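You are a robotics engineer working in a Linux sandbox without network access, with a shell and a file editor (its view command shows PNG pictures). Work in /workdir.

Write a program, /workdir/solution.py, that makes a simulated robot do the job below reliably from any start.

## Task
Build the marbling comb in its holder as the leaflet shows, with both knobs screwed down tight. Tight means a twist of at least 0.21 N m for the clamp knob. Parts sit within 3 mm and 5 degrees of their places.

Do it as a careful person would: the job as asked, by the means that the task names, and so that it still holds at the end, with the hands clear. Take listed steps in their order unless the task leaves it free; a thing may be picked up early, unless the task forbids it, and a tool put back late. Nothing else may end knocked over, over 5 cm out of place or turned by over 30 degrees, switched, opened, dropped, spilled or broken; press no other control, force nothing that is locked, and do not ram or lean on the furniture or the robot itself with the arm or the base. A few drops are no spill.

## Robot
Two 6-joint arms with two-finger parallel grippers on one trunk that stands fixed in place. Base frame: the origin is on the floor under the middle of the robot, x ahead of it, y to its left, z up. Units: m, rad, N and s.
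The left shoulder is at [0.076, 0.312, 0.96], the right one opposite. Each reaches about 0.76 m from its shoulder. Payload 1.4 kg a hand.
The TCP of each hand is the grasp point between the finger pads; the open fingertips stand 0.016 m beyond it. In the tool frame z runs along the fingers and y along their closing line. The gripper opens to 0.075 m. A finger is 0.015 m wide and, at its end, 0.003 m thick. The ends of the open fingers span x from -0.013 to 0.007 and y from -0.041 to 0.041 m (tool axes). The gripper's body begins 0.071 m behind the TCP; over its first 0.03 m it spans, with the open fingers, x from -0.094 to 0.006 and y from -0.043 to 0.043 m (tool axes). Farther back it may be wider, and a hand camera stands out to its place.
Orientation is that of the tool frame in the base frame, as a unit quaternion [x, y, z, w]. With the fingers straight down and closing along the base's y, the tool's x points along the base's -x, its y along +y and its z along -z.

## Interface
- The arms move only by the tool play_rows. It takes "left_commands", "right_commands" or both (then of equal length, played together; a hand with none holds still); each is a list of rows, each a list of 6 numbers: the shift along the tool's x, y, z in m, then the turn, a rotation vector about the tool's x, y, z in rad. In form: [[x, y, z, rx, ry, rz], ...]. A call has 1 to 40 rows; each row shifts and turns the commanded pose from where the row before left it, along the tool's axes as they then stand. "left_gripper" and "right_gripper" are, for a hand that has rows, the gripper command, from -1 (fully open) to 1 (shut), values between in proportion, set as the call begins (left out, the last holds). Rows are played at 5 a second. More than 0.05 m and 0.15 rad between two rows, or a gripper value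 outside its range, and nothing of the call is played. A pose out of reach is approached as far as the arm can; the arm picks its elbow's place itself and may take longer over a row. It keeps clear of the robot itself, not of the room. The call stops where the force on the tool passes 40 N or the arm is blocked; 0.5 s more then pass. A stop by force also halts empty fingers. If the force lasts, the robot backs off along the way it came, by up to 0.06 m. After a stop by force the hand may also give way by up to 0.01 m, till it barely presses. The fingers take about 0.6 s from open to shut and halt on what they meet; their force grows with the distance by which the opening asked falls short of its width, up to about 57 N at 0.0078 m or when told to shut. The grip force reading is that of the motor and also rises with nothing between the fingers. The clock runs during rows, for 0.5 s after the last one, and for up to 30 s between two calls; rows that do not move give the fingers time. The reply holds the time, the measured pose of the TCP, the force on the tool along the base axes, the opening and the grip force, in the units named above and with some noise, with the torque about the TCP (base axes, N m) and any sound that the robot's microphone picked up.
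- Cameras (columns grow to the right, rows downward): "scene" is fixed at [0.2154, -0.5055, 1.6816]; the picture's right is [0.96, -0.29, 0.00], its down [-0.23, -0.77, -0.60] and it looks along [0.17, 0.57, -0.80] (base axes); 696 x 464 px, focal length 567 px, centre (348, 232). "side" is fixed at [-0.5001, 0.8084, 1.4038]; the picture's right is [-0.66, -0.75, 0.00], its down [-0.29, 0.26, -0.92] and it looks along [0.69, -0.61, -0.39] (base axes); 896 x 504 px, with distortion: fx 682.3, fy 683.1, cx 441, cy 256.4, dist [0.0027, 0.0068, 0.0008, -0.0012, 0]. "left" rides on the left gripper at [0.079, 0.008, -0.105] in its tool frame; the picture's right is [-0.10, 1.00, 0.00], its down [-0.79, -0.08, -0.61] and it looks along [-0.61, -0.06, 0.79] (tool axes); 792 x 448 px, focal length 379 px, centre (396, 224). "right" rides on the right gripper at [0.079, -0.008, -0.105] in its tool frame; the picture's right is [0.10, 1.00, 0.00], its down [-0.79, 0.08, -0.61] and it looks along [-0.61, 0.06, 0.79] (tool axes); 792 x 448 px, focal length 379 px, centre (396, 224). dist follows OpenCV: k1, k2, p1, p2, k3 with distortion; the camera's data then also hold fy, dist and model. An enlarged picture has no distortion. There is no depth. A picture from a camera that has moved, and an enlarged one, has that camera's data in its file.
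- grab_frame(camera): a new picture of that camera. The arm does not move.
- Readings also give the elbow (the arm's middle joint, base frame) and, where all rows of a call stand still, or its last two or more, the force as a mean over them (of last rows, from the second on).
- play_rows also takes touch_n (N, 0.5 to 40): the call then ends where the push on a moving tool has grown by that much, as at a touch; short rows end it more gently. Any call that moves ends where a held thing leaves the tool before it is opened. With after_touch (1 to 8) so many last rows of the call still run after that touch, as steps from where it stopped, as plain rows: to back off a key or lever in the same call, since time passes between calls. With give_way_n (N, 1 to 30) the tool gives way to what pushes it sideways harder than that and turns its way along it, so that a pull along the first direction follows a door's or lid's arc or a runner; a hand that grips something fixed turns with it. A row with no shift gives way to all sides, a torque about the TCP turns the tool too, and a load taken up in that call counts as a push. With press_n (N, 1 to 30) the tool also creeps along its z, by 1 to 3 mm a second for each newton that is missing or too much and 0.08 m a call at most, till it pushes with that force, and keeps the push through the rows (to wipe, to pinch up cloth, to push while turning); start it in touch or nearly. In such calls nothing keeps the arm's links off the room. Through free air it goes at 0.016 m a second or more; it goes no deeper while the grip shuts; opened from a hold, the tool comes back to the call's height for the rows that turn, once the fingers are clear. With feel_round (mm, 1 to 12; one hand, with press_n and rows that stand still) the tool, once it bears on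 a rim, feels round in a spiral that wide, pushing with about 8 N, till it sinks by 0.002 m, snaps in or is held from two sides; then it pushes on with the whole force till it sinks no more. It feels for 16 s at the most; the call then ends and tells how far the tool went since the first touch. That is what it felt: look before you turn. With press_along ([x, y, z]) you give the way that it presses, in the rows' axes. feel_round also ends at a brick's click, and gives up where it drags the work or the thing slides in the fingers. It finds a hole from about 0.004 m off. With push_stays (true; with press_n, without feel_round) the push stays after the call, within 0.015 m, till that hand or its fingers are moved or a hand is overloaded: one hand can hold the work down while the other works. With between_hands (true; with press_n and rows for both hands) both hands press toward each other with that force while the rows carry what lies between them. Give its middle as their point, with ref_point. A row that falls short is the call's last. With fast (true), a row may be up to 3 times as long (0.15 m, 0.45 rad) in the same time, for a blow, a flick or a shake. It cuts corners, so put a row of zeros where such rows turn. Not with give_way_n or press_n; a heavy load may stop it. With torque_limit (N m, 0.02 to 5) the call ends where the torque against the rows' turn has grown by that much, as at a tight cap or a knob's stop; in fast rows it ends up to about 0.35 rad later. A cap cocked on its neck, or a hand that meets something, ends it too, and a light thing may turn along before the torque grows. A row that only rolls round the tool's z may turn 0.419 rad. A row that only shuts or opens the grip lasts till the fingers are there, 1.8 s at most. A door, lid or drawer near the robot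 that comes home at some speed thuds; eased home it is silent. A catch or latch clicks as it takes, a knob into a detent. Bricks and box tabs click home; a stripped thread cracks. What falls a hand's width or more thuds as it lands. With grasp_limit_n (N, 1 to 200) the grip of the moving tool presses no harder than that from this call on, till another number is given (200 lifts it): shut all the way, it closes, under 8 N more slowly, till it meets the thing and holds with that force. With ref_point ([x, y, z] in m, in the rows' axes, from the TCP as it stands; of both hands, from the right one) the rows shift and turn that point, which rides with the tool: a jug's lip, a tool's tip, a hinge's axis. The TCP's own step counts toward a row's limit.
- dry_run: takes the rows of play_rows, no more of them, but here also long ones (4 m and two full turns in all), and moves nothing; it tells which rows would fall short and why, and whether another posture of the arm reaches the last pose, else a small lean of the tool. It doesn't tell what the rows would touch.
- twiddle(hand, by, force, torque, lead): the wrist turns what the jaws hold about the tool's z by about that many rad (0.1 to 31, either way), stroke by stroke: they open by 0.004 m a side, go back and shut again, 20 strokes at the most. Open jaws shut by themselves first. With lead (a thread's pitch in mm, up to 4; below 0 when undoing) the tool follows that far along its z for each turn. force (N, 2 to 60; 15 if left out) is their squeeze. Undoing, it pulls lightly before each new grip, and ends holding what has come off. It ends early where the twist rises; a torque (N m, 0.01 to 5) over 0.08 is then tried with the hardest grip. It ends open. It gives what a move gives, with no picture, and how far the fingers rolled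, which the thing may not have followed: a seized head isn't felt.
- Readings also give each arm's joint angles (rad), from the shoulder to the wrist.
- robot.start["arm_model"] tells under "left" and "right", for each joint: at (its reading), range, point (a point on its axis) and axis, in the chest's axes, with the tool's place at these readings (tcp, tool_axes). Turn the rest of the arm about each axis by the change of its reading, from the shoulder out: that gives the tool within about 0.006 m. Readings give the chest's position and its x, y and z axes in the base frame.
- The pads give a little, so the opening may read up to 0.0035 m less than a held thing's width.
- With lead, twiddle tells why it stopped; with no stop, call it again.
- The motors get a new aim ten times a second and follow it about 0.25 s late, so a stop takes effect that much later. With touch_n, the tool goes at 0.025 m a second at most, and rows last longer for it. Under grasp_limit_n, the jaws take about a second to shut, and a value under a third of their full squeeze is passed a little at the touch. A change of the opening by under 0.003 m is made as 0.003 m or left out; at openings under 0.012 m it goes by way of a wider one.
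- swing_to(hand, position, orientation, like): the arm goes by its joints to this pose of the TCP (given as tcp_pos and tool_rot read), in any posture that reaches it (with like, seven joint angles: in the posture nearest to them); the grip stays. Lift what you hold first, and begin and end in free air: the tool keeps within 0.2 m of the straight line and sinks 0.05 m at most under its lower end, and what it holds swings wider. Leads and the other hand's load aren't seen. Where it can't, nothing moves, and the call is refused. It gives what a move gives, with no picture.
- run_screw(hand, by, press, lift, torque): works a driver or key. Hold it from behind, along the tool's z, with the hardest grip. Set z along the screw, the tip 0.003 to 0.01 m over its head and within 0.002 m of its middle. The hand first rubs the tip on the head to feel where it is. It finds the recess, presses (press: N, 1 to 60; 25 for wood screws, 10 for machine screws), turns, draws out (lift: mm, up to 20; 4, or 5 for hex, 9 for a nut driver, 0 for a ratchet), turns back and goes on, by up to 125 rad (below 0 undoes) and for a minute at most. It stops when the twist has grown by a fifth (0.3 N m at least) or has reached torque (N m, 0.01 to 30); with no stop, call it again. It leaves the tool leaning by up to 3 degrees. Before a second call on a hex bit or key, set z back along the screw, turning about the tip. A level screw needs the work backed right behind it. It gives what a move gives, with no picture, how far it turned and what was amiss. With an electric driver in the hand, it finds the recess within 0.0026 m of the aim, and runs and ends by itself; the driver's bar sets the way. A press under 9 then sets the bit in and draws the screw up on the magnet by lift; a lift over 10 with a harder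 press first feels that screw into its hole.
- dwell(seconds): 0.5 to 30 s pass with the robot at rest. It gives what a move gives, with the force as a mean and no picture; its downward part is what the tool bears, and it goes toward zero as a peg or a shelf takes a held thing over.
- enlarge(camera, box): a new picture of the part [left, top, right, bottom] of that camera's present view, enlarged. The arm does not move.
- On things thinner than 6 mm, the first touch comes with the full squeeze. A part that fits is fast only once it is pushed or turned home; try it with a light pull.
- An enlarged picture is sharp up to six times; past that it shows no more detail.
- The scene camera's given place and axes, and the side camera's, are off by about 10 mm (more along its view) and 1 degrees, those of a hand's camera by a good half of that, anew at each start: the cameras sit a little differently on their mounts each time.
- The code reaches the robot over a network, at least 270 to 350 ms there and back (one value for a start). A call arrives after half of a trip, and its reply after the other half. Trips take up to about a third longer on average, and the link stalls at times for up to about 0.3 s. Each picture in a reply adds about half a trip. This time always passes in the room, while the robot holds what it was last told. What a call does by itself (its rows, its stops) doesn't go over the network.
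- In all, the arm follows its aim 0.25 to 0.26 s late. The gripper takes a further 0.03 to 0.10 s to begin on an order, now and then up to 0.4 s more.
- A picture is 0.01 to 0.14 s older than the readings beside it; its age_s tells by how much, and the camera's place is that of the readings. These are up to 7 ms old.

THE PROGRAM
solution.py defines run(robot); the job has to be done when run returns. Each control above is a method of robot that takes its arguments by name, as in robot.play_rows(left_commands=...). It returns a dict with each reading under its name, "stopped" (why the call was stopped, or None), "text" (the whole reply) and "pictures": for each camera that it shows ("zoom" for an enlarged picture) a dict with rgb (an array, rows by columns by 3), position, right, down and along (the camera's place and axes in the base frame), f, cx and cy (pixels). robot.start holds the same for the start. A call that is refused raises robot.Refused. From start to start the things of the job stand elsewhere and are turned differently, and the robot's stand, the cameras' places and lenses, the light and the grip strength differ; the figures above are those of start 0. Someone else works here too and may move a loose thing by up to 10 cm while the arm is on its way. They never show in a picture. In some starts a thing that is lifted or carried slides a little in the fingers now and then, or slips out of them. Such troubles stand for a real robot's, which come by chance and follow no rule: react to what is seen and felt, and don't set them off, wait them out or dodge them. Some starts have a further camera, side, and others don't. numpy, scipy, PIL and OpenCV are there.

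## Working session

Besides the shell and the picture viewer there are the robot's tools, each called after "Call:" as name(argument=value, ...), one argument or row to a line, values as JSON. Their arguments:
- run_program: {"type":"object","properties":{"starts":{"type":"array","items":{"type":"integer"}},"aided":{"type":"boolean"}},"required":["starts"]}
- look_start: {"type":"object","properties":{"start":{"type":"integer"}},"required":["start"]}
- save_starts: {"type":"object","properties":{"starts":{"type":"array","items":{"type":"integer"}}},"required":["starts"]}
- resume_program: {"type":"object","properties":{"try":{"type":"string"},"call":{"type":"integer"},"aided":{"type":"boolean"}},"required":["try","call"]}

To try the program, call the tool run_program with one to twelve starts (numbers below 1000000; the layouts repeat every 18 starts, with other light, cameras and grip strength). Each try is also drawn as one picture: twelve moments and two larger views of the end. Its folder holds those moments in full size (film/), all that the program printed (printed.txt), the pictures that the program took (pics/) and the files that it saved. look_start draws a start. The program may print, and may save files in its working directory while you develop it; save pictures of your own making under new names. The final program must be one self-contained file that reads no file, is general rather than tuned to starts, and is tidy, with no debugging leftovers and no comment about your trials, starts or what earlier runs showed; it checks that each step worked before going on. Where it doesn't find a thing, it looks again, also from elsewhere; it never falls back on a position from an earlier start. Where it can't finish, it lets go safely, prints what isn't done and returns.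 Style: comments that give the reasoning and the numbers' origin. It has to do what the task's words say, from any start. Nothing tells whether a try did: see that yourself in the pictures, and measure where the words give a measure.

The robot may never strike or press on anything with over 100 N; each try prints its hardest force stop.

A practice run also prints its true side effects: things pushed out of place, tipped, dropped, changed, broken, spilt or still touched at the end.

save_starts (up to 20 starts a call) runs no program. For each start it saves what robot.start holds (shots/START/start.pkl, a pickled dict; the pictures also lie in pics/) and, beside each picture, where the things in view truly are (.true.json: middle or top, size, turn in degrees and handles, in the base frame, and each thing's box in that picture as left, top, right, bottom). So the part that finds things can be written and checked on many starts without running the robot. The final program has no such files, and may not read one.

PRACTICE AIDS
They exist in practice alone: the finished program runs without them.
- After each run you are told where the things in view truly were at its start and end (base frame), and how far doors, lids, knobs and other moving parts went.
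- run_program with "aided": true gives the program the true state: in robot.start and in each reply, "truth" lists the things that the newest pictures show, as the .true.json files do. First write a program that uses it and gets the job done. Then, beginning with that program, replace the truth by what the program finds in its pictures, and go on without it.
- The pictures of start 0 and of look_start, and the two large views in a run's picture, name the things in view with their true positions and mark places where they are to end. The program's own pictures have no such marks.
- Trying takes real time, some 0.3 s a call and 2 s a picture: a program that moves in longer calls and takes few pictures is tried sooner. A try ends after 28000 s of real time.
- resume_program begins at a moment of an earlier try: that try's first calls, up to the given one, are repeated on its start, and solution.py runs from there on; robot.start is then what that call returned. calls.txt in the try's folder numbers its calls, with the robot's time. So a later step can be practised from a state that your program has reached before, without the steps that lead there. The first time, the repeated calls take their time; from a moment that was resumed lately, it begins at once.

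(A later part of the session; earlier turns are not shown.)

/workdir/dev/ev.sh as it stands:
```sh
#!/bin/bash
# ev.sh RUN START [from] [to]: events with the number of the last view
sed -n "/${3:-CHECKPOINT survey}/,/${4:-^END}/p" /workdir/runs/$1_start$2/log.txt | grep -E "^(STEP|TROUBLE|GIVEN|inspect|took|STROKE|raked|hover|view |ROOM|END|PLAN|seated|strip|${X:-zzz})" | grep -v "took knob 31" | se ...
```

View /workdir/v/k.png

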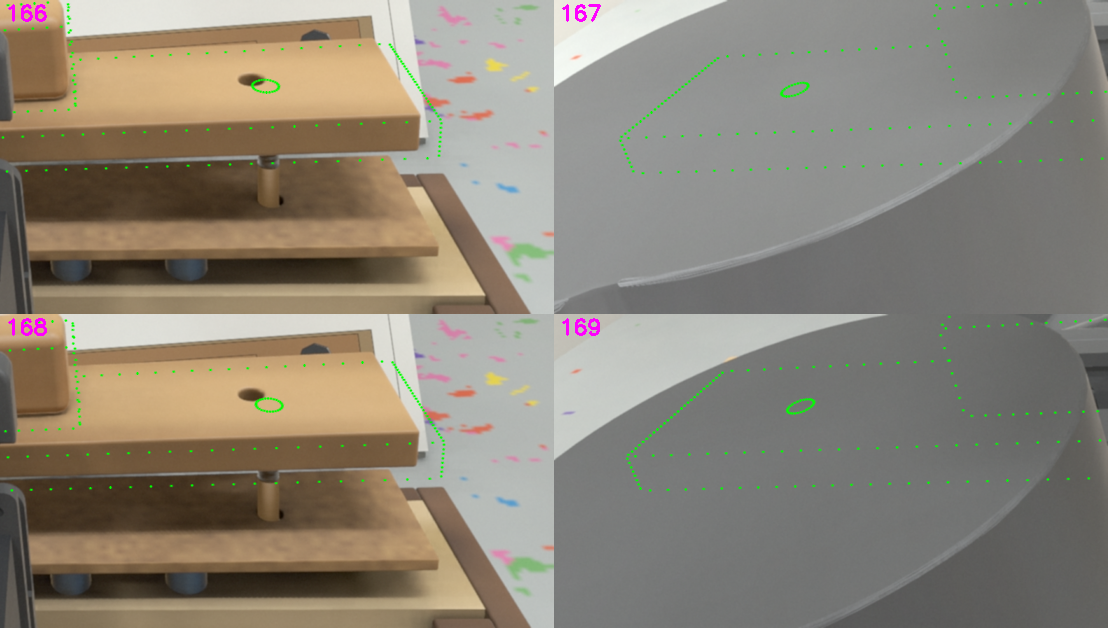

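```bash
cd /workdir; X="toil|viewpoint" W=140 dev/ev.sh 023 86 "STEP 13" "CHECKPOINT near" | grep -vE "took clamp|hover|strip " | sed -E 's/np.float64//g' | head -96
```

```text
: STEP 13 guide peg 679.3 107
: viewpoint right 834 0.84
115: inspect guide peg 0.96 259 0.7 [ 1.4 0.8 1. -1.2 0.6 -1. ] at [ 79.4 -63. 8.1] 0.0
115: toil [0.73 0.43]
115: viewpoint right 1820 0.63
116: inspect clamp bar 0.9 350 0.95 [-1.2 0.6 1.1 0.5 -0.8 -0.3] at [-218.4 31.1 23. ] 0.0
116: PLAN clamp bar right 0.23 [ 0. 60.2976 19.5885] [ 122. -122. -11.] None
117: STROKE right 0.029 [ 75. -11. 7.] [ 0. -61. 0.] 74 0.035 to [ 73. -81.]
117: raked [ 1.5 1.6 -0.7]
117: viewpoint right 870 0.25
118: inspect guide peg 0.98 308 0.85 [ 15.8 -25.9 0.1 -0.8 0.7 13.5] at [ 90. -103. 8.2] 0.02982687448888016
118: STROKE right 0.034 [ 67. -59. 7.] [ 2. -58. 0.] 68 0.035 to [ 78. -131.]
118: raked [1.8 0.7 0.9]
118: viewpoint right 918 0.38
119: inspect guide peg 0.92 168 0.75 [24.6 16.1 0.4 -0.2 -6.7 15.3] at [ 106. -108.9 8.6] 0.03268907511169369
119: STROKE right 0.047 [ 73. -140. 7.] [ 7. 56. 0.] 57 0.035 to [104. -75.]
119: raked [-1.6 -0.2 -1.6]
119: viewpoint right 758 0.29
120: inspect guide peg 0.94 243 0.77 [ 2. 6.9 0.5 -0.4 -0.3 -2.7] at [106.3 -76.7 9.1] 0.03345699958982838
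120: STROKE right 0.03 [ 80. -99. 5.] [ 1. 44. 0.] 57 0.035 to [103. -47.]
120: raked [ 1.6 -1.3 -1.8]
120: viewpoint right 677 0.24
121: inspect guide peg 0.99 323 0.91 [ 0.1 7.7 -1.3 -0.4 1. 11.4] at [104. -46.4 7.8] 0.03257277013049251
121: STROKE right 0.019 [ 71. -70. 6.] [ 9. 36. 0.] 63 0.035 to [103. -23.]
121: raked [-2.8 -0. -1.9]
121: viewpoint right 736 0.29
122: inspect guide peg 0.98 278 0.8 [ 4.1 3.8 1.5 -0.2 1.1 -0.4] at [107.3 -25.1 9.3] 0.030885376262508854
122: viewpoint right 649 0.57
123: inspect guide peg 0.99 306 0.8 [-1.5 1.2 -0.3 0.3 0. 0. ] at [105.9 -23.9 9. ] 0.0
123: toil [0.8 0.5]
123: viewpoint right 1830 1.0
124: inspect clamp bar 0.9 368 0.96 [ 1.5 -1.1 -0.8 -0.1 -0.2 -0.7] at [-193.3 -2.2 23.2] 0.0
124: TROUBLE a clamp bar is out of reach insert:2123/fetch_for:2023/fetch:1980/rake:1946/fetch:1983
124: viewpoint right 1148 1.0
125: seated guide peg 0.36 90 0.02 [ 0. -0.3 14.5 1.3 0.6 -0. ]
135: viewpoint left 2091 1.0
136: inspect guide peg 0.52 109 0.57 [ 5.5 4.1 -0.7 3. -6.4 -122.6] at [-176.1 232.3 7.4] 0.0
136: inspect guide peg 0.43 58 0.66 [ 8.5 3.5 0.3 -3.7 -2.1 -25.7] at [-173.1 231.6 8.4] 0.03
136: viewpoint left 2037 0.69
137: inspect guide peg 0.55 114 0.4 [ -4.2 6.3 0. -0.7 2.5 -98.1] at [-185.7 234.7 8.1] 0.07
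137: inspect guide peg 0.59 89 0.53 [ -6.2 6.7 -0.1 2.2 -1.1 -34.4] at [-187.7 235.2 7.9] 0.1
137: TROUBLE a guide peg is not where it was insert:2123/fetch_for:2023/fetch:1976/inspect:1665
137: viewpoint right 1098 1.0
138: seated guide peg 0.34 82 0.02 [-0.6 -0.8 7.9 1. -0.9 0. ]
148: viewpoint left 1577 1.0
149: inspect guide peg 0.96 302 0.68 [0.5 1.9 2.5 1.2 0.5 1.7] at [-20.6 246.4 7.5] 0.0
149: toil [0.41 0.31]
149: viewpoint right 1826 0.61
150: inspect clamp bar 0.92 395 0.94 [-1.6 0.1 2.1 -0. -0.3 0. ] at [-193.7 -2.6 23.4] 0.0
150: PLAN clamp bar right 0.36 [-0. 40. 19.3] [ 127. -127. -0.] None
151: STROKE right 0.053 [ 48. 215. 8.] [-146. -21. 0.] 24 0.06 to [-112. 208.]
151: raked [1.1 0.7 0.7]
151: viewpoint right 944 0.37
152: inspect guide peg 0.96 272 0.68 [-26.2 -26.5 2. -0.7 0.4 43.7] at [-116.2 191.7 9.5] 0.049851251135784286
152: viewpoint right 1101 0.96
153: inspect guide peg 0.95 247 0.71 [-3.1 1.7 0.2 -6.7 1.2 0.8] at [-119.3 193.5 9.7] 0.0
153: PLAN guide peg right 0.39 [ 7.1697 -0. 10.2394] [ 0. 145. 0.] [ 0.4658 -0.444 0.7549]
155: took guide peg 16.0 14.8
155: viewpoint right 1937 0.84
156: inspect guide peg 0.96 289 0.78 [ 1.6 -4. 0.8 -0.9 1. 2.8] at [-161.5 -379. 8.3] 0.0
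156: PLAN guide peg right 0.81 [-9.2388 -0. 3.8268] [ -0. -112. -0.] None
157: took guide peg 16.0 14.8
163: seated guide peg 0.98 126 0.19 [ 0.3 -0.3 0.1 -0.1 0.5 0. ]
163: STEP 14 guide peg 1224.1 255
163: TROUBLE no guide peg is in sight insert:2123/fetch_for:2021/find:1502
163: viewpoint left 1071 1.0
164: seated guide peg 0.38 105 0.01 [-0.4 -1.9 23.5 -1.2 0.4 -0. ]
174: viewpoint right 687 0.68
175: inspect guide peg 0.99 297 0.84 [2.5 1.3 1.2 0. 0. 0. ] at [105.9 -25. 8.7] 0.0
175: toil [0.8 0.5]
175: viewpoint right 1818 1.0
176: inspect clamp bar 0.93 360 0.71 [-0.5 0.5 1.4 0.2 -0.7 -0.2] at [-193.2 -1.1 23.5] 0.0
176: TROUBLE a clamp bar is out of reach insert:2123/fetch_for:2023/fetch:1980/rake:1946/fetch:1983
176: viewpoint left 1087 1.0
177: seated guide peg 0.31 86 0.02 [ 0.4 -1.3 24.8 1.5 0.3 0. ]
187: viewpoint left 2047 0.92
188: inspect guide peg 0.53 138 0.46 [ 4.6 4.1 0. 1.6 -0.8 -13.4] at [-174.3 229. 6.4] 0.0
188: inspect guide peg 0.61 118 0.38 [ 2.7 15. -0.5 4. 2.9 -76.1] at [-175.9 240. 5.9] 0.03
188: viewpoint left 2051 0.69
189: inspect guide peg 0.43 116 0.39 [ -1.4 -0.9 -0.6 -0.5 1.1 -114.2] at [-180.4 224.2 5.8] 0.07
189: inspect guide peg 0.45 120 0.35 [ -0.5 0.8 -0.5 -1.4 1.9 -110.4] at [-179.4 225.8 5.9] 0.1
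189: TROUBLE a guide peg is not where it was insert:2123/fetch_for:2023/fetch:1974/inspect:1665
189: viewpoint left 1023 1.0
190: seated guide peg 0.38 99 0.02 [ 1.7 1. 13.8 -4.4 0.1 0. ]
200: viewpoint right 619 0.71
201: inspect guide peg 0.98 305 0.88 [ 0.7 -5.9 0.9 0.4 0.4 2.4] at [105.4 -24.6 8.5] 0.0
201: toil [0.79 0.49]
201: viewpoint right 1865 1.0
202: inspect clamp bar 0.9 343 0.94 [-1.6 1. 2.3 -0.1 0.1 0.2] at [-194.4 0.2 23.3] 0.0
202: TROUBLE a clamp bar is out of reach insert:2123/fetch_for:2023/fetch:1980/rake:1946/fetch:1983
202: viewpoint left 1074 1.0
203: seated guide peg 0.31 74 0.02 [-1.3 0.8 5.9 0.1 1.4 0. ]
213: TROUBLE no guide peg is in sight insert:2123/fetch_for:2021/find:1502
213: viewpoint left 1054 1.0
214: seated guide peg 0.28 59 0.01 [-0.2 1.6 -1.2 -0.4 -0.3 -0. ]
224: viewpoint right 670 0.76
```

```bash
cd /workdir; ls; wc -l src/*; cat src/05_dev.py src/10_geometry.py
```

```text
build.py
dev
pics
runs
shots
solution.py
src
src_021
src_023
start0
v
    42 src/05_dev.py
   306 src/10_geometry.py
   269 src/20_vision.py
   107 src/25_parts.py
   351 src/30_arm.py
   336 src/40_bench.py
   395 src/50_handling.py
   183 src/55_raking.py
   471 src/60_building.py
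     9 src/90_run.py
  2469 total
import pickle as _pickle, time as _time, os as _os  # DEV
import numpy as _np  # DEV
_np.set_printoptions(precision=4, suppress=True, linewidth=200)  # DEV
_LOG = None  # DEV
_VIEWS = []  # DEV
_ONLINE = [False]  # DEV
def note(*a):  # DEV
    global _LOG  # DEV
    if not _ONLINE[0]: return print(*a) if _os.environ.get('V') else None  # DEV
    _LOG = _LOG or open('log.txt', 'w')  # DEV
    print(*a, file=_LOG, flush=True)  # DEV
def keep_view(v, mount):  # DEV
    _VIEWS.append(dict(side=v.side, angles=v.angles, opening=v.opening, p=v.pose.p, R=v.pose.R, white=v.white, mount=(mount.p, mount.R)))  # DEV
    v.number = len(_VIEWS) - 1; note('view', v.number)  # DEV
    if _ONLINE[0]: _pickle.dump(_VIEWS, open('views.pkl', 'wb'))  # DEV
def dump_views(name, views, **more):  # DEV
    _pickle.dump(dict(views=[dict(side=v.side, p=v.pose.p, R=v.pose.R, f=v.f, c=v.centre, white=v.white, covered=_np.packbits(v.covered), rgb=(v.rgb // 255).astype("u1")) for v in views], **more), open(name, 'wb'))  # DEV
UNITS = _np.r_[[1e-3] * 3, [_np.pi / 180] * 3]  # DEV
_KEPT = []  # DEV
def keep(view, *things):  # DEV
    _KEPT.append((view.number, [(t.shape.name, t.pose.p, t.pose.R) for t in things]))  # DEV
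    if _ONLINE[0]: _pickle.dump(_KEPT, open('kept.pkl', 'wb'))  # DEV
class Counting:  # DEV
    def __init__(s, robot): s.robot, s.start, s.Refused, s.calls = robot, robot.start, robot.Refused, 0  # DEV
    def __getattr__(s, name):  # DEV
        def call(**k):  # DEV
            s.calls += 1; s.last = getattr(s.robot, name)(**k); return s.last  # DEV
        return call  # DEV
def checkpoint(b, name):  # DEV
    P = lambda T: (_np.array(T.p), _np.array(T.R)); T = lambda t: t and (t.shape.name, P(t.pose))  # DEV
    calls = getattr(b.arms['left'].robot, 'calls', 0); note('CHECKPOINT', name, calls)  # DEV
    arms = {h: dict(offsets=a.offsets, white=a.white, width=a.width, picture_shift=a.picture_shift, mount=P(a.mount), aim=P(a.aim), load=T(a.load), lens={k: v for k, v in a.lens.items() if k != 'rgb'}) for h, a in b.arms.items()}  # DEV
    if _ONLINE[0]: _pickle.dump(dict(calls=calls, arms=arms, holder=P(b.holder.pose), loose=list(map(T, b.loose)), fitted=list(map(T, b.fitted)), leaflet=T(b.leaflet), at_work=[a.side for a in b.at_work]), open(f'state_{name}.pkl', 'wb'))  # DEV
def restore(kind, robot, d):  # DEV
    S = {x.name: x for x in list(globals().values()) if isinstance(x, Shape)}; T = lambda t: t and Thing(S[t[0]], Pose(*t[1]))  # DEV
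    robot.start = dict(robot.dwell(seconds=0.5), pictures={h: dict(a['lens'], rgb=_np.full((448, 792, 3), 128, _np.uint8)) for h, a in d['arms'].items()})  # DEV
    b = kind(robot); robot.calls += d['calls']  # DEV
    for h, a in d['arms'].items(): vars(b.arms[h]).update(a, mount=Pose(*a['mount']), aim=Pose(*a['aim']), load=T(a['load']), lens=robot.start['pictures'][h])  # DEV
    b.calibration.holder, b.loose, b.fitted, b.leaflet, b.at_work = Pose(*d['holder']), list(map(T, d['loose'])), list(map(T, d['fitted'])), T(d['leaflet']), {b.arms[h] for h in d['at_work']}  # DEV
    return b  # DEV
FIRST = [0]  # DEV
LIMIT = [4500]  # DEV
import collections
import contextlib
import functools
import itertools

import cv2
import numpy as np
from scipy.ndimage import map_coordinates
from scipy.spatial import cKDTree
from scipy.spatial.transform import Rotation

cv2.setNumThreads(1)

MM = 1e-3
DEG = np.pi / 180
UP = np.array([0.0, 0.0, 1.0])
SIDE = {"left": 1, "right": -1}


class Trouble(Exception):
    """A step did not work; the caller looks again and tries anew."""


# ---------------------------------------------------------------- geometry

def unit(v):
    v = np.asarray(v, float)
    return v / np.maximum(norm(v), 1e-12)[..., None]


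def norm(v):
    return np.sqrt(np.einsum("...i,...i", v, v))


def turn(vector):
    """Rotation matrices of rotation vectors."""
    vector = np.asarray(vector, float)
    matrices = Rotation.from_rotvec(vector.reshape(-1, 3)).as_matrix()
    return matrices.reshape(vector.shape + (3,))


def turn_vector(matrix):
    return Rotation.from_matrix(matrix.reshape(-1, 3, 3)).as_rotvec().reshape(matrix.shape[:-1])


def about(axis, angle):
    """Rotation matrices about the x (0), y (1) or z (2) axis."""
    return turn(np.multiply.outer(angle, np.eye(3)[axis]))


def wrap(angle, period=2 * np.pi):
    return (angle + period / 2) % period - period / 2


def bearing(v):
    return np.arctan2(v[..., 1], v[..., 0])


def grid(*axes):
    return np.stack(np.meshgrid(*axes, indexing="ij"), -1).reshape(-1, len(axes))


class Pose:
    """A rigid placement, or a stack of them; `@` applies it to a pose or to points."""

    def __init__(self, p=(0, 0, 0), R=np.eye(3)):
        p, R = np.asarray(p, float), np.asarray(R, float)
        if p.shape[:-1] != R.shape[:-2]:
            stack = np.broadcast_shapes(p.shape[:-1], R.shape[:-2])
            p, R = np.broadcast_to(p, stack + (3,)), np.broadcast_to(R, stack + (3, 3))
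        self.p, self.R = p, R

    def __matmul__(self, other):
        if isinstance(other, Pose):
            return Pose(self.p + (self.R @ other.p[..., None])[..., 0], self.R @ other.R)
        points = np.asarray(other, float)
        if points.ndim == 1:
            return self.p + self.R @ points
        return np.swapaxes(self.R @ np.swapaxes(points, -1, -2) + self.p[..., None], -1, -2)

    def __add__(self, shift):
        return Pose(self.p + shift, self.R)

    def __getitem__(self, index):
        return Pose(self.p[index], self.R[index])

    def inv(self):
        back = np.swapaxes(self.R, -1, -2)
        return Pose(-(back @ self.p[..., None])[..., 0], back)

    @property
    def yaw(self):
        return bearing(self.R[..., 0])

    def turned(self, vector, centre):
        """This pose swung by a rotation vector round a fixed point."""
        R = turn(vector)
        return Pose(centre + (R @ (self.p - centre)[..., None])[..., 0], R @ self.R)

    def minus(self, other):
        """Shift and rotation vector that lead from the other pose to this one."""
        return np.concatenate([self.p - other.p, turn_vector(self.R @ np.swapaxes(other.R, -1, -2))], -1)


def level(p, yaw=0.0):
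    return Pose(p, about(2, yaw))


def hand_turn(heading, tilt):
    """Tool axes with a level closing line and the fingers tilted from straight down toward `heading`."""
    return about(2, heading) @ about(1, np.pi - np.asarray(tilt))


def jacobian(function, x):
    here = function(x)
    return np.column_stack([(function(x + 1e-6 * e) - here) / 1e-6 for e in np.eye(len(x))])


def gauss_newton(residuals, x, steps=4):
    """Least squares on residuals given in standard deviations (those beyond 3 count ever less).

    Returns the solution and its covariance.
    """
    x = np.array(x, float)
    for _ in range(steps):
        r = residuals(x)
        J = jacobian(residuals, x)
        weighted = J.T / np.hypot(1, r / 3)
        x -= np.linalg.solve(weighted @ J, weighted @ r)
    return x, np.linalg.inv(weighted @ J)


RANDOM = np.random.default_rng(0)


def in_pieces(function, items, size):
    """Calls a function on a long array piece by piece, which spares the memory."""
    return np.concatenate([function(items[first:first + size]) for first in range(0, max(len(items), 1), size)])


def anneal(score, spread, count=3000, rounds=7):
    """The best-scoring vector within +-spread, by random search in shrinking steps."""
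    spread = np.asarray(spread, float)
    x = RANDOM.uniform(-1, 1, (4 * count, len(spread))) * spread
    for k in range(rounds):
        best = x[np.argsort(-in_pieces(score, x, 500))[:60]]
        x = best[RANDOM.integers(60, size=count)] + RANDOM.normal(size=(count, len(spread))) * spread * 0.2 * 0.6 ** k
        x[:60] = best
    scores = in_pieces(score, x, 500)
    return x[scores.argmax()], scores.max()


# ---------------------------------------------------------------- solids
# A solid gives the edges that a camera at `eye` sees (points and tangents), tells which
# points it hides, and how far points are from it.

def line_points(a, b, step):
    n = int(np.clip(round(norm(b - a) / step), 2, 60))  # long edges must not outvote the short ones
    return a + (np.arange(n)[:, None] + 0.5) / n * (b - a), np.tile(unit(b - a), (n, 1))


def spaced(a, b, step=5 * MM):
    return np.linspace(a, b, int(np.linalg.norm(b - a) / step) + 2)


def arc_points(centre, radius, first, last, step):
    n = max(4, int(round((last - first) * radius / step)))
    a = first + (last - first) * (np.arange(n) + 0.5) / n
    return centre + radius * np.c_[np.cos(a), np.sin(a), 0 * a], np.c_[-np.sin(a), np.cos(a), 0 * a]


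def polygon(radius, corners, centre=(0, 0)):
    """A regular polygon whose flats are `radius` from its middle, one of them facing +x."""
    a = 2 * np.pi * (np.arange(corners) + 0.5) / corners
    return np.c_[np.cos(a), np.sin(a)] * radius / np.cos(np.pi / corners) + centre


class Prism:
    """An upright prism on a convex, counter-clockwise polygon."""

    def __init__(self, corners, foot, top, step=6 * MM):
        self.corners, self.foot, self.top, self.step = np.array(corners, float), foot, top, step
        sides = unit(np.roll(self.corners, -1, 0) - self.corners)
        outward = np.c_[sides[:, 1], -sides[:, 0], np.zeros(len(sides))]
        self.normals = np.vstack([outward, UP, -UP])
        self.offsets = np.r_[(outward[:, :2] * self.corners).sum(1), top, -foot]

    def edges(self, eye):
        facing, n, found = self.normals @ eye > self.offsets, len(self.corners), []
        for i in range(n):
            a, b = self.corners[i], self.corners[(i + 1) % n]
            for other, start, end in ((n, np.r_[a, self.top], np.r_[b, self.top]),
                                      (n + 1, np.r_[a, self.foot], np.r_[b, self.foot]),
                                      ((i - 1) % n, np.r_[a, self.foot], np.r_[a, self.top])):
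                if facing[i] or facing[other]:
                    found.append(line_points(start, end, self.step))
        return found

    def hides(self, eye, points, margin):
        room, speed = self.offsets + margin - points @ self.normals.T, (eye - points) @ self.normals.T
        t = room / np.where(np.abs(speed) < 1e-12, 1e-12, speed)
        return np.where(speed < 0, t, 0).max(1).clip(0) < np.where(speed >= 0, t, 1).min(1).clip(None, 1)

    def distance(self, points):
        beyond = self.normals @ points.T - self.offsets[:, None]
        side, end = beyond[:-2].max(0), beyond[-2:].max(0)
        return np.where((side > 0) & (end > 0), np.hypot(side, end), np.maximum(side, end))

    def skin(self):
        """Points on the sides and top, 5 mm apart at most: too close for a fingertip to pass between."""
        ring = np.vstack([spaced(a, b) for a, b in zip(self.corners, np.roll(self.corners, -1, 0))])
        top = grid(*map(spaced, self.corners.min(0), self.corners.max(0)), [self.top])
        sides = [np.c_[ring, np.full(len(ring), z)] for z in spaced(self.foot, self.top)]
        return np.vstack(sides + [top[self.distance(top) < 1e-6]])


def box(xs, ys, zs, step=6):
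    """A box from its extents in mm."""
    (x0, x1), (y0, y1), (z0, z1) = (np.sort(v) * MM for v in (xs, ys, zs))
    return Prism([(x0, y0), (x1, y0), (x1, y1), (x0, y1)], z0, z1, step * MM)


class Rod(Prism):
    """An upright cylinder, or a cone with two radii (foot, top); sizes in mm."""

    def __init__(self, radii, zs, centre=(0, 0), rims=(True, True), step=1.0):
        self.radii, self.rims = np.broadcast_to(radii, 2) * MM, rims
        self.centre = np.r_[centre, 0] * MM
        outline = polygon(0.97 * self.radii.min(), 12, self.centre[:2])
        super().__init__(outline, zs[0] * MM, zs[1] * MM, step * MM)

    def edges(self, eye):
        v, found = eye - self.centre, []
        slope = (self.radii[1] - self.radii[0]) / (self.top - self.foot)
        cosine = (self.radii[0] + slope * (v[2] - self.foot)) / np.hypot(v[0], v[1])
        facing, half = bearing(v), np.arccos(np.clip(cosine, -1, 1))
        ends = self.centre + self.foot * UP, self.centre + self.top * UP
        if abs(cosine) < 1:
            for a in (facing - half, facing + half):
                out = np.array([np.cos(a), np.sin(a), 0])
                found.append(line_points(ends[0] + self.radii[0] * out, ends[1] + self.radii[1] * out, self.step))
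        for end, radius, whole, drawn in zip(ends, self.radii, (v[2] < self.foot, v[2] > self.top), self.rims):
            seen = np.pi if whole else half
            if drawn and seen > 0:
                found.append(arc_points(end, radius, facing - seen, facing + seen, self.step))
        return found


class Mark:
    """Something that shows edges but has no body."""

    def hides(self, eye, points, margin):
        return np.zeros(len(points), bool)

    def skin(self):
        return np.zeros((0, 3))


class Hole(Mark):
    """The rim of a hole in a top face; sizes in mm."""

    def __init__(self, centre, radius):
        self.centre, self.radius = np.array(centre) * MM, radius * MM

    def edges(self, eye):
        return [arc_points(self.centre, self.radius, 0, 2 * np.pi, 0.8 * MM)] if eye[2] > self.centre[2] else []


class Wire(Mark):
    """A line through given points that shows as an edge from wherever it is looked at."""

    def __init__(self, points, step):
        self.points, self.step = points, step

    def edges(self, eye):
        return [line_points(a, b, self.step) for a, b in zip(self.points, self.points[1:])]


class Shape:
    """Solids that make up one kind of thing, and patches (colour, points) that help to find it."""

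    def __init__(self, name, solids, patches=()):
        self.name, self.solids, self.patches = name, solids, patches
        skin = np.vstack([solid.skin() for solid in solids])
        self.skin = skin[np.unique((skin / (1.5 * MM)).round(), axis=0, return_index=True)[1]]


class Thing:
    """A shape at a pose."""

    def __init__(self, shape, pose):
        self.shape, self.pose = shape, pose

    def at(self, pose):
        return Thing(self.shape, pose)

    def hides(self, eye, points, margin=0.7 * MM):
        back = self.pose.inv
        eye, points = back @ eye, back @ points
        return np.any([solid.hides(eye, points, margin) for solid in self.shape.solids], 0)

    def distance(self, points):
        back, solids = self.pose.inv, [solid for solid in self.shape.solids if not isinstance(solid, Mark)]
        gaps = in_pieces(lambda some: np.min([solid.distance(back @ some) for solid in solids], 0), points.reshape(-1, 3), 5000)
        return gaps.reshape(points.shape[:-1])
```

```bash
cd /workdir; cat src/30_arm.py
```

```text
# ---------------------------------------------------------------- the arms
# Link sizes and joint ranges are those of robot.start["arm_model"]. The six angles used here are:
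# bearing, lean of the upper arm, bend of the elbow, bend of the wrist, side swing and roll.

UPPER_ARM, FOREARM, WRIST_LINK = 0.264, 0.25224, 0.074
WRIST_TO_TCP = np.array([0.044, 0, 0.1663])
JOINT_LOW = np.array([-2.0, -1.5, 0.46, -1.27, -1.48, -2.02])  # the elbow is kept off its stretched, singular end
JOINT_HIGH = np.array([2.0, 2.0, 2.3, 1.74, 1.48, 2.02])  # and from folding the hand into the arm's own base


def arm_base(side):
    return np.array([0.06, 0.3 * SIDE[side], 0.96])


def link_ends(side, q):
    """The elbow, the forearm's end and the wrist's middle at joint angles q."""
    leans = np.cumsum(q[..., 1:4], -1)
    out, up = (np.cumsum(trig(leans) * [UPPER_ARM, FOREARM, WRIST_LINK], -1) for trig in (np.sin, np.cos))
    return arm_base(side) + np.stack([(out + 0.02) * np.cos(q[..., :1]), (out + 0.02) * np.sin(q[..., :1]), up], -1)


def forward(side, q):
    """The tool's pose at joint angles q."""
    R = about(2, q[..., 0]) @ about(1, q[..., 1:4].sum(-1)) @ about(0, -q[..., 4]) @ about(2, q[..., 5])
    return Pose(link_ends(side, q)[..., 2, :] + R @ WRIST_TO_TCP, R)


def inverse(side, pose):
    """The joint angles for a tool pose; out of reach the elbow's bend comes out negative."""
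    wrist = pose.p - pose.R @ WRIST_TO_TCP - arm_base(side)
    R = about(2, -bearing(wrist)) @ pose.R
    last = np.arctan2(R[..., 0, 2], R[..., 2, 2]) % (2 * np.pi)
    out = norm(wrist[..., :2]) - 0.02 - WRIST_LINK * np.sin(last)
    up = wrist[..., 2] - WRIST_LINK * np.cos(last)
    cosine = (out ** 2 + up ** 2 - UPPER_ARM ** 2 - FOREARM ** 2) / (2 * UPPER_ARM * FOREARM)
    bend = np.arccos(np.clip(cosine, -1, 1))
    lean = np.arctan2(out, up) - np.arctan2(FOREARM * np.sin(bend), UPPER_ARM + FOREARM * np.cos(bend))
    return np.stack([bearing(wrist), lean, bend + np.minimum(1 - cosine, 0), last - lean - bend,
                     np.arcsin(np.clip(R[..., 1, 2], -1, 1)), np.arctan2(R[..., 1, 0], R[..., 1, 1])], -1)


def nominal_mount(side):
    """The hand camera in the tool frame, as the robot gives it."""
    s = SIDE[side]
    axes = np.array([[-0.0975 * s, 0.9952, 0], [-0.7872, -0.0772 * s, -0.6119], [-0.609, -0.0596 * s, 0.791]])
    return Pose([0.0792, 0.0078 * s, -0.1047], turn(turn_vector(axes.T)))


# A finger's outline as its own camera sees it, in mm, with y counted outward from the pad.
FINGER_OUTLINE = np.array([(-41.5, 0.6, -31.4), (-6.2, -0.4, 13.8), (6.2, -0.2, 15.3), (8.0, 1.8, 13.6),
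                           (8.3, 6.4, -13.5), (9.1, 21.2, -51.3)])
# Slices through a finger: z, far x, near x and thickness.
FINGER_SLICES = np.array([(15.5, -6, 5, 2), (12, -8, 8, 2.5), (4, -14, 8, 4), (-14, -28, 8.5, 6.5), (-34, -47, 9, 14),
                          (-50, -74, 9, 22), (-51, -94, 9, 23), (-68, -94, 9, 23)])
CAMERA_RADIUS, CAMERA_BEHIND = 21, 9  # mm: a ball round the camera, its middle this far behind the lens


def on_finger(points, finger, opening):
    return points * MM * [1, finger, 1] + [0, finger * opening / 2, 0]


def finger_cover(view, mount, opening):
    """The pixels that the hand's own fingers and their rail cover."""
    corners = [[(x, y, z) for x, y in ((far, 0), (near, 0), (near, thick))] for z, far, near, thick in FINGER_SLICES]
    corners.append([(-94, 0, -90), (9, 0, -90), (9, 30, -90)])
    pieces = [on_finger(np.array(a + b), s, opening) for s in (-1, 1) for a, b in zip(corners, corners[1:])]
    pieces.append(grid([8], (-60, 60), (-57, -90)) * MM)
    cover = np.zeros(view.covered.shape, np.uint8)
    for piece in pieces:
        pixels = view.project(view.pose @ mount.inv @ piece).clip(-9000, 9000)
        cv2.fillConvexPoly(cover, cv2.convexHull(pixels.round().astype(np.int32)), 1)
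    return cv2.dilate(cover, np.ones((5, 5), np.uint8)) > 0


def hand_distance(points, opening, camera):
    """No more than the distance of points (tool frame) from the hand, whose sizes are in mm here."""
    x, y, z = np.moveaxis(points / MM, -1, 0)
    y = np.abs(y)
    far, near, thick = (np.interp(-z, -FINGER_SLICES[:, 0], FINGER_SLICES[:, k]) for k in (1, 2, 3))
    out = y - opening / 2 / MM
    parts = [(0.8 * (far - x), x - near, -out, 0.92 * (out - thick), z - 15.5, -71 - z),  # the fingers
             (-94 - x, x - 9, -out, out - 23, z + 51, -71 - z),  # their carriages
             (-94 - x, x - 9, y - 45, z + 68, -101 - z),  # their drive
             (np.hypot(x + 44, y) - 35, z + 101, -260 - z),  # the wrist
             (-x, x - 80, y - 18, z + 100, -140 - z),  # the camera's bracket
             (norm(points - camera) / MM - CAMERA_RADIUS,)]
    return functools.reduce(np.minimum, (functools.reduce(np.maximum, part) for part in parts)) * MM


def hand_corners(openings):
    """For each opening, the points of the hand, camera aside, that can be its lowest."""
    slices = np.array([(x, s * y, z, s) for z, far, near, thick in FINGER_SLICES for x in (far, near) for y in (0, thick) for s in (-1, 1)])
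    corners = np.vstack([slices, grid((-94, 9), (-45, 45), (-68, -101), [0])])
    return corners[:, :3] * MM + np.multiply.outer(openings / 2, np.outer(corners[:, 3], [0, 1, 0]))


# A hand as the other hand has to reckon with it: fingers, drive, wrist and camera.
HAND = Shape("hand", [box((-45, 9), (-40, 40), (-35, 16)), box((-94, 9), (-48, 48), (-101, -35)),
                      Rod(39, (-260, -101), (-44, 0)), box((9, 108), (-32, 32), (-140, -85))])
HAND.skin = HAND.skin[::5]


class Arm:
    """One arm. Poses are true poses in the base frame: the joints' offsets are put in and taken out here."""

    def __init__(self, robot, side):
        self.robot, self.side, self.base = robot, side, arm_base(side)
        self.offsets, self.mount, self.white = np.zeros(6), nominal_mount(side), None
        self.load, self.width = None, 0.0  # the thing held, in the tool frame, and the opening that it gave
        self.lens = robot.start["pictures"][side]
        self.take(robot.start)
        self.aim, self.rests = self.read, 0  # the pose last commanded, as the motors would read it
        # The place given with a picture is about a millimetre off the motors' readings, by a steady shift.
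        self.picture_shift = (View(self.lens).pose @ nominal_mount(side).inv).p - self.read.p

    def take(self, reply):
        self.reply = reply
        self.read = Pose(reply[self.side + "_tcp_pos"], Rotation.from_quat(reply[self.side + "_tool_rot"]).as_matrix())
        self.opening = reply[self.side + "_opening"]
        self.force = np.array(reply.get(self.side + "_mean force", reply[self.side + "_ft_force"]))
        self.torque = np.array(reply[self.side + "_torque"])

    @property
    def pose(self):
        return forward(self.side, inverse(self.side, self.read) + self.offsets)

    def held(self, pose=None):
        """The thing in the hand, where it is now or would be with the tool at a pose."""
        return self.load.at((pose or self.pose) @ self.load.pose)

    def check_load(self):
        if self.load and self.opening < max(self.width - 4 * MM, self.width / 2):
            name, self.load = self.load.shape.name, None
            raise Trouble(f"a {name} has slipped out of the fingers")

    def joints(self, pose):
        return inverse(self.side, pose) - self.offsets

    def leeway(self, pose):
        """How far, in rad, the nearest joint stays from its limit at a pose (negative: out of reach)."""
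        q = self.joints(pose)
        return np.minimum(q - JOINT_LOW, JOINT_HIGH - q).min(-1)

    def play(self, aims, opening=None, hold=0, **options):
        """Plays one row for each aim; returns why it stopped early, if it did."""
        if _ONLINE[0] and self.reply["clock"] > LIMIT[0]: raise TimeoutError  # DEV
        aims = list(aims)
        aims += [aims[-1] if aims else self.aim] * hold
        if opening is not None:
            options[self.side + "_gripper"] = float(np.clip(1 - opening / 0.0375, -1, 1))
        for first in range(0, len(aims), 40):
            rows, before = [], self.aim
            for aim in aims[first:first + 40]:
                step, self.aim = self.aim.inv @ aim, aim
                rows.append(np.r_[step.p, turn_vector(step.R)].tolist())
            try:
                self.take(self.robot.play_rows(**{self.side + "_commands": rows}, **options))
            except self.robot.Refused as refusal:
                self.aim = before
                raise Trouble(f"the robot refuses a move: {refusal}") from refusal
            lag = self.aim.minus(self.read)
            note("play", self.side, self.reply["clock"], len(rows), self.pose.p, (lag[:3] / MM).round(1), (lag[3:] / DEG).round(1), self.force, self.torque, self.opening, self.reply[self.side + "_grip_force"], self.reply["stopped"] or "", *[l for l in self.reply["text"].splitlines() if "sound" in l.lower() or "hear" in l.lower()])  # DEV
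            if self.reply["stopped"] or norm(lag[:3]) > 0.02:
                note("STOP", self.reply["text"][:600])  # DEV
                if not self.reply["stopped"] and norm(self.force) > 8:  # the aim still holds and makes the arm press
                    self.line(self.read)
                    return "it has met something"
                self.aim, self.rests = self.read, 0  # the robot has dropped its old aim
                return self.reply["stopped"] or "fell short"
        return None

    def find_aim(self):
        """After a stop the aim is only roughly known. At rest in free air it lies at the tool, give or take 2 mm."""
        if norm(self.force) < 8:
            self.rests += 1
            change = self.read.minus(self.aim) / min(self.rests, 5)
            self.aim = self.aim.turned(change[3:], self.aim.p) + change[:3]

    def swing(self, *poses, pace=1.0, **options):
        """Goes through poses on straight lines in joint space, which stay within the joints' ranges."""
        q, aims = inverse(self.side, self.aim), []
        for pose in poses:
            goal = self.joints(pose)
            fine = forward(self.side, np.linspace(q, goal, 21))
            steps = np.abs(fine[1:].minus(fine[:-1]))
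            rows = 20 * max(norm(steps[:, :3]).max() / 0.046, norm(steps[:, 3:]).max() / 0.14) / pace
            aims += list(forward(self.side, np.linspace(q, goal, int(rows) + 2)[1:]))
            q = goal
        return self.play(aims, **options)

    def command(self, pose):
        """What the motors read when the tool is truly at a pose."""
        return forward(self.side, self.joints(pose))

    def line(self, aim, pace=1.0, **options):
        """Moves the aim on a straight line."""
        start, change = self.aim, aim.minus(self.aim)
        rows = int(max(norm(change[:3]) / 0.046, norm(change[3:]) / 0.14) / pace) + 1
        steps = np.linspace(0, 1, rows + 1)[1:, None] * change
        return self.play(start.turned(steps[:, 3:], start.p) + steps[:, :3], **options)

    def shift(self, change, **options):
        """Moves the tool by a vector, keeping the strain with which the soft joints now follow their aim."""
        return self.line(self.aim_for(self.pose + change), **options)

    def rise(self, height, **options):
        """Lifts the tool by a height, or as far as the arm reaches."""
        for step in np.linspace(height, 0, 5, endpoint=False):
            if self.leeway(self.pose + step * UP) > min(0, self.leeway(self.pose)) - 0.1:
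                return self.shift(step * UP, **options)
        return None

    def aim_for(self, pose):
        """The aim that takes the tool to a pose if each joint trails its aim as it does now."""
        trail = inverse(self.side, self.aim) - inverse(self.side, self.read)
        return forward(self.side, self.joints(pose) + trail)

    def settle(self, goal, point=(0, 0, 0), within=(0.6 * MM, 1.2 * MM), tries=6, **options):
        """Corrects the aim till a point of the tool is where the goal pose has it, `within` (level, in height)."""
        for attempt in range(tries + 1):
            error = self.pose @ point - goal @ point
            note("settle", (error / MM).round(1), (self.pose.minus(goal)[3:] / DEG).round(1))  # DEV
            if norm(error[:2]) < within[0] and abs(error[2]) < within[1]:
                return True
            aim = self.aim_for(goal)
            blocked = norm(self.force) > 12 or (norm(aim.p - self.read.p) > 14 * MM and attempt > 0)  # beyond the joints' friction
            if attempt == tries or blocked or self.line(aim, hold=2, **options):
                return False

    def foresee(self, opening=None):
        """A view that only tells where points would show in a picture taken now."""
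        view = View(self.lens, self.pose @ self.mount, self.white)
        view.covered = finger_cover(view, self.mount, self.opening if opening is None else opening)
        return view

    def look(self, at=None, width=None):
        """A picture from the hand's camera; enlarged to `width` metres round the point `at`, if given."""
        if at is None:
            picture = self.robot.grab_frame(camera=self.side)["pictures"][self.side]
        else:
            whole = self.foresee()
            half = np.array([1, 0.565]) * np.clip(whole.f * width / 2 / norm(at - whole.pose.p), 66, 390)
            middle = np.clip(whole.project(at), half, whole.size - half)
            box_ = np.r_[middle - half, middle + half].tolist()
            picture = self.robot.enlarge(camera=self.side, box=box_)["pictures"]["zoom"]
        view = View(picture, white=None if at is None else self.white)
        read = view.pose @ nominal_mount(self.side).inv + -self.picture_shift
        note("look", self.side, (read.minus(self.read)[:3] / MM).round(2), (read.minus(self.read)[3:] / DEG).round(2))  # DEV
        self.read = read  # the arm creeps on for a second after a move, and this reading is the newer one
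        view.side, view.angles, view.opening = self.side, inverse(self.side, read), self.opening
        self.place(view)
        keep_view(view, self.mount)  # DEV
        return view

    def place(self, view):
        """Gives a view its camera's pose by the present calibration."""
        view.pose = forward(self.side, view.angles + self.offsets) @ self.mount
        view.covered = finger_cover(view, self.mount, view.opening)

    def find_mount(self, views):
        """Finds where the camera truly sits from the open fingers' outline, dark against what lies behind."""
        wires = [Wire(on_finger(FINGER_OUTLINE, s, self.opening)[::s], 1.5 * MM) for s in (-1, 1)]
        fingers = Thing(Shape("fingers", wires), Pose())
        for view in views:
            view.pose, view.covered = nominal_mount(self.side), np.zeros_like(view.covered)
        points, tangents = (v[::3] for v in outline(views[0], fingers))
        along = unit(views[0].project(points + 1e-4 * tangents) - views[0].project(points))
        outward = 3 * np.c_[along[:, 1], -along[:, 0]]

        def contrast(shifts):
            pixels = views[0].project(points + shifts[:, None])
            steps = [view.brightness(pixels + outward) - view.brightness(pixels - outward) for view in views]
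            return np.clip(steps, -0.3, 0.3).mean((0, 2))

        shift, _ = anneal(contrast, [15 * MM] * 3, 1000)
        fit = track(views, fingers.at(Pose(shift)), [5 * MM] * 3 + [0.2 * DEG] * 3, (4, 3, 2))
        if fit.share > 0.85:
            self.mount = fit.pose.inv @ nominal_mount(self.side)
        for view in views:
            self.place(view)
        note("mount", self.side, fit.share, (self.mount.minus(nominal_mount(self.side)) / [MM, MM, MM, DEG, DEG, DEG]).round(2))  # DEV
        return fit.share > 0.85


class Calibration:
    """The holder's pose and both arms' offsets, fitted to all pictures of the holder so far.

    The motors' readings are degrees off, but by offsets that stay put: with them the tool is known to
    under a millimetre. The unknowns are the holder (x, y, z, yaw) and, for each arm, six joint offsets
    and a small shift of the camera and turn round the TCP, of which the fingers' outline tells little.
    """

    USUAL = np.r_[0.6, 0, 0.811, 0, np.zeros(24)]
    SPREAD = np.r_[0.045, 0.045, 0.004, 0.04, np.tile([0.03, 0.012, 0.012, 0.05, 0.04, 0.04] + [0.0002] * 3 + [0.005] * 3, 2)]
    NOISE = np.diag([0.6 * MM] * 3 + [0.12 * DEG] * 3) ** 2  # what the joints' play leaves unexplained

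    def __init__(self, arms):
        self.arms, self.x, self.covariance = arms, self.USUAL.copy(), np.diag(self.SPREAD ** 2)
        self.mounts, self.sightings = {}, {side: [] for side in arms}
        self.holder = level(self.x[:3])

    def unknowns(self, side, x):
        own = x[4:16] if side == "left" else x[16:]
        return own[:6], self.mounts[side].turned(own[9:], np.zeros(3)) + own[6:9]

    def add(self, view, fit):
        """Takes in one sighting of the holder, tracked round the camera's place."""
        whiten = np.linalg.cholesky(np.linalg.inv(4 * np.linalg.inv(fit.information) + self.NOISE)).T
        camera, sightings = fit.pose.inv @ view.pose, self.sightings[view.side]
        sightings.append((view.angles, camera.p, camera.R, whiten))
        del sightings[8:-30]  # the first, widely spread ones and the latest
        stacks = {side: [np.array(v) for v in zip(*seen)] for side, seen in self.sightings.items() if seen}

        def residuals(x):
            parts = [(x - self.USUAL) / self.SPREAD]
            for side, (angles, p, R, whiten) in stacks.items():
                offsets, mount = self.unknowns(side, x)
                error = (level(x[:3], x[3]) @ Pose(p, R)).minus(forward(side, angles + offsets) @ mount)
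                parts.append((whiten @ error[..., None]).ravel())
            return np.concatenate(parts)

        self.x, self.covariance = gauss_newton(residuals, self.x, 4 if len(sightings) < 6 else 1)
        self.holder = level(self.x[:3], self.x[3])
        for side in stacks:
            self.arms[side].offsets, self.arms[side].mount = self.unknowns(side, self.x)

    def doubt(self, view):
        """A root of the covariance with which the holder's pose round this view's camera is foreseen."""
        self.mounts.setdefault(view.side, self.arms[view.side].mount)

        def camera(x):
            offsets, mount = self.unknowns(view.side, x)
            seen = self.holder @ level(x[:3], x[3]).inv @ forward(view.side, view.angles + offsets) @ mount
            return seen.minus(view.pose)

        J = jacobian(camera, self.x)
        return np.linalg.cholesky(J @ self.covariance @ J.T + 4 * self.NOISE)

    def sight(self, view, tries=4):
        """Finds the empty holder in a view from an arm that is not yet well known, and learns from it."""
        for _ in range(tries):
            if self.sightings[view.side] and len(outline(view, Thing(HOLDER, self.holder))[0]) < 250:
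                break
            fit = locate([view], Thing(HOLDER, self.holder), self.doubt(view), pivot=view.pose.p, tries=0)
            note("sight", view.side, 0, round(fit.share, 2), fit.count)  # DEV
            if fit.share > 0.86 and fit.count > 250:
                self.add(view, fit)
                return True
        return False
```

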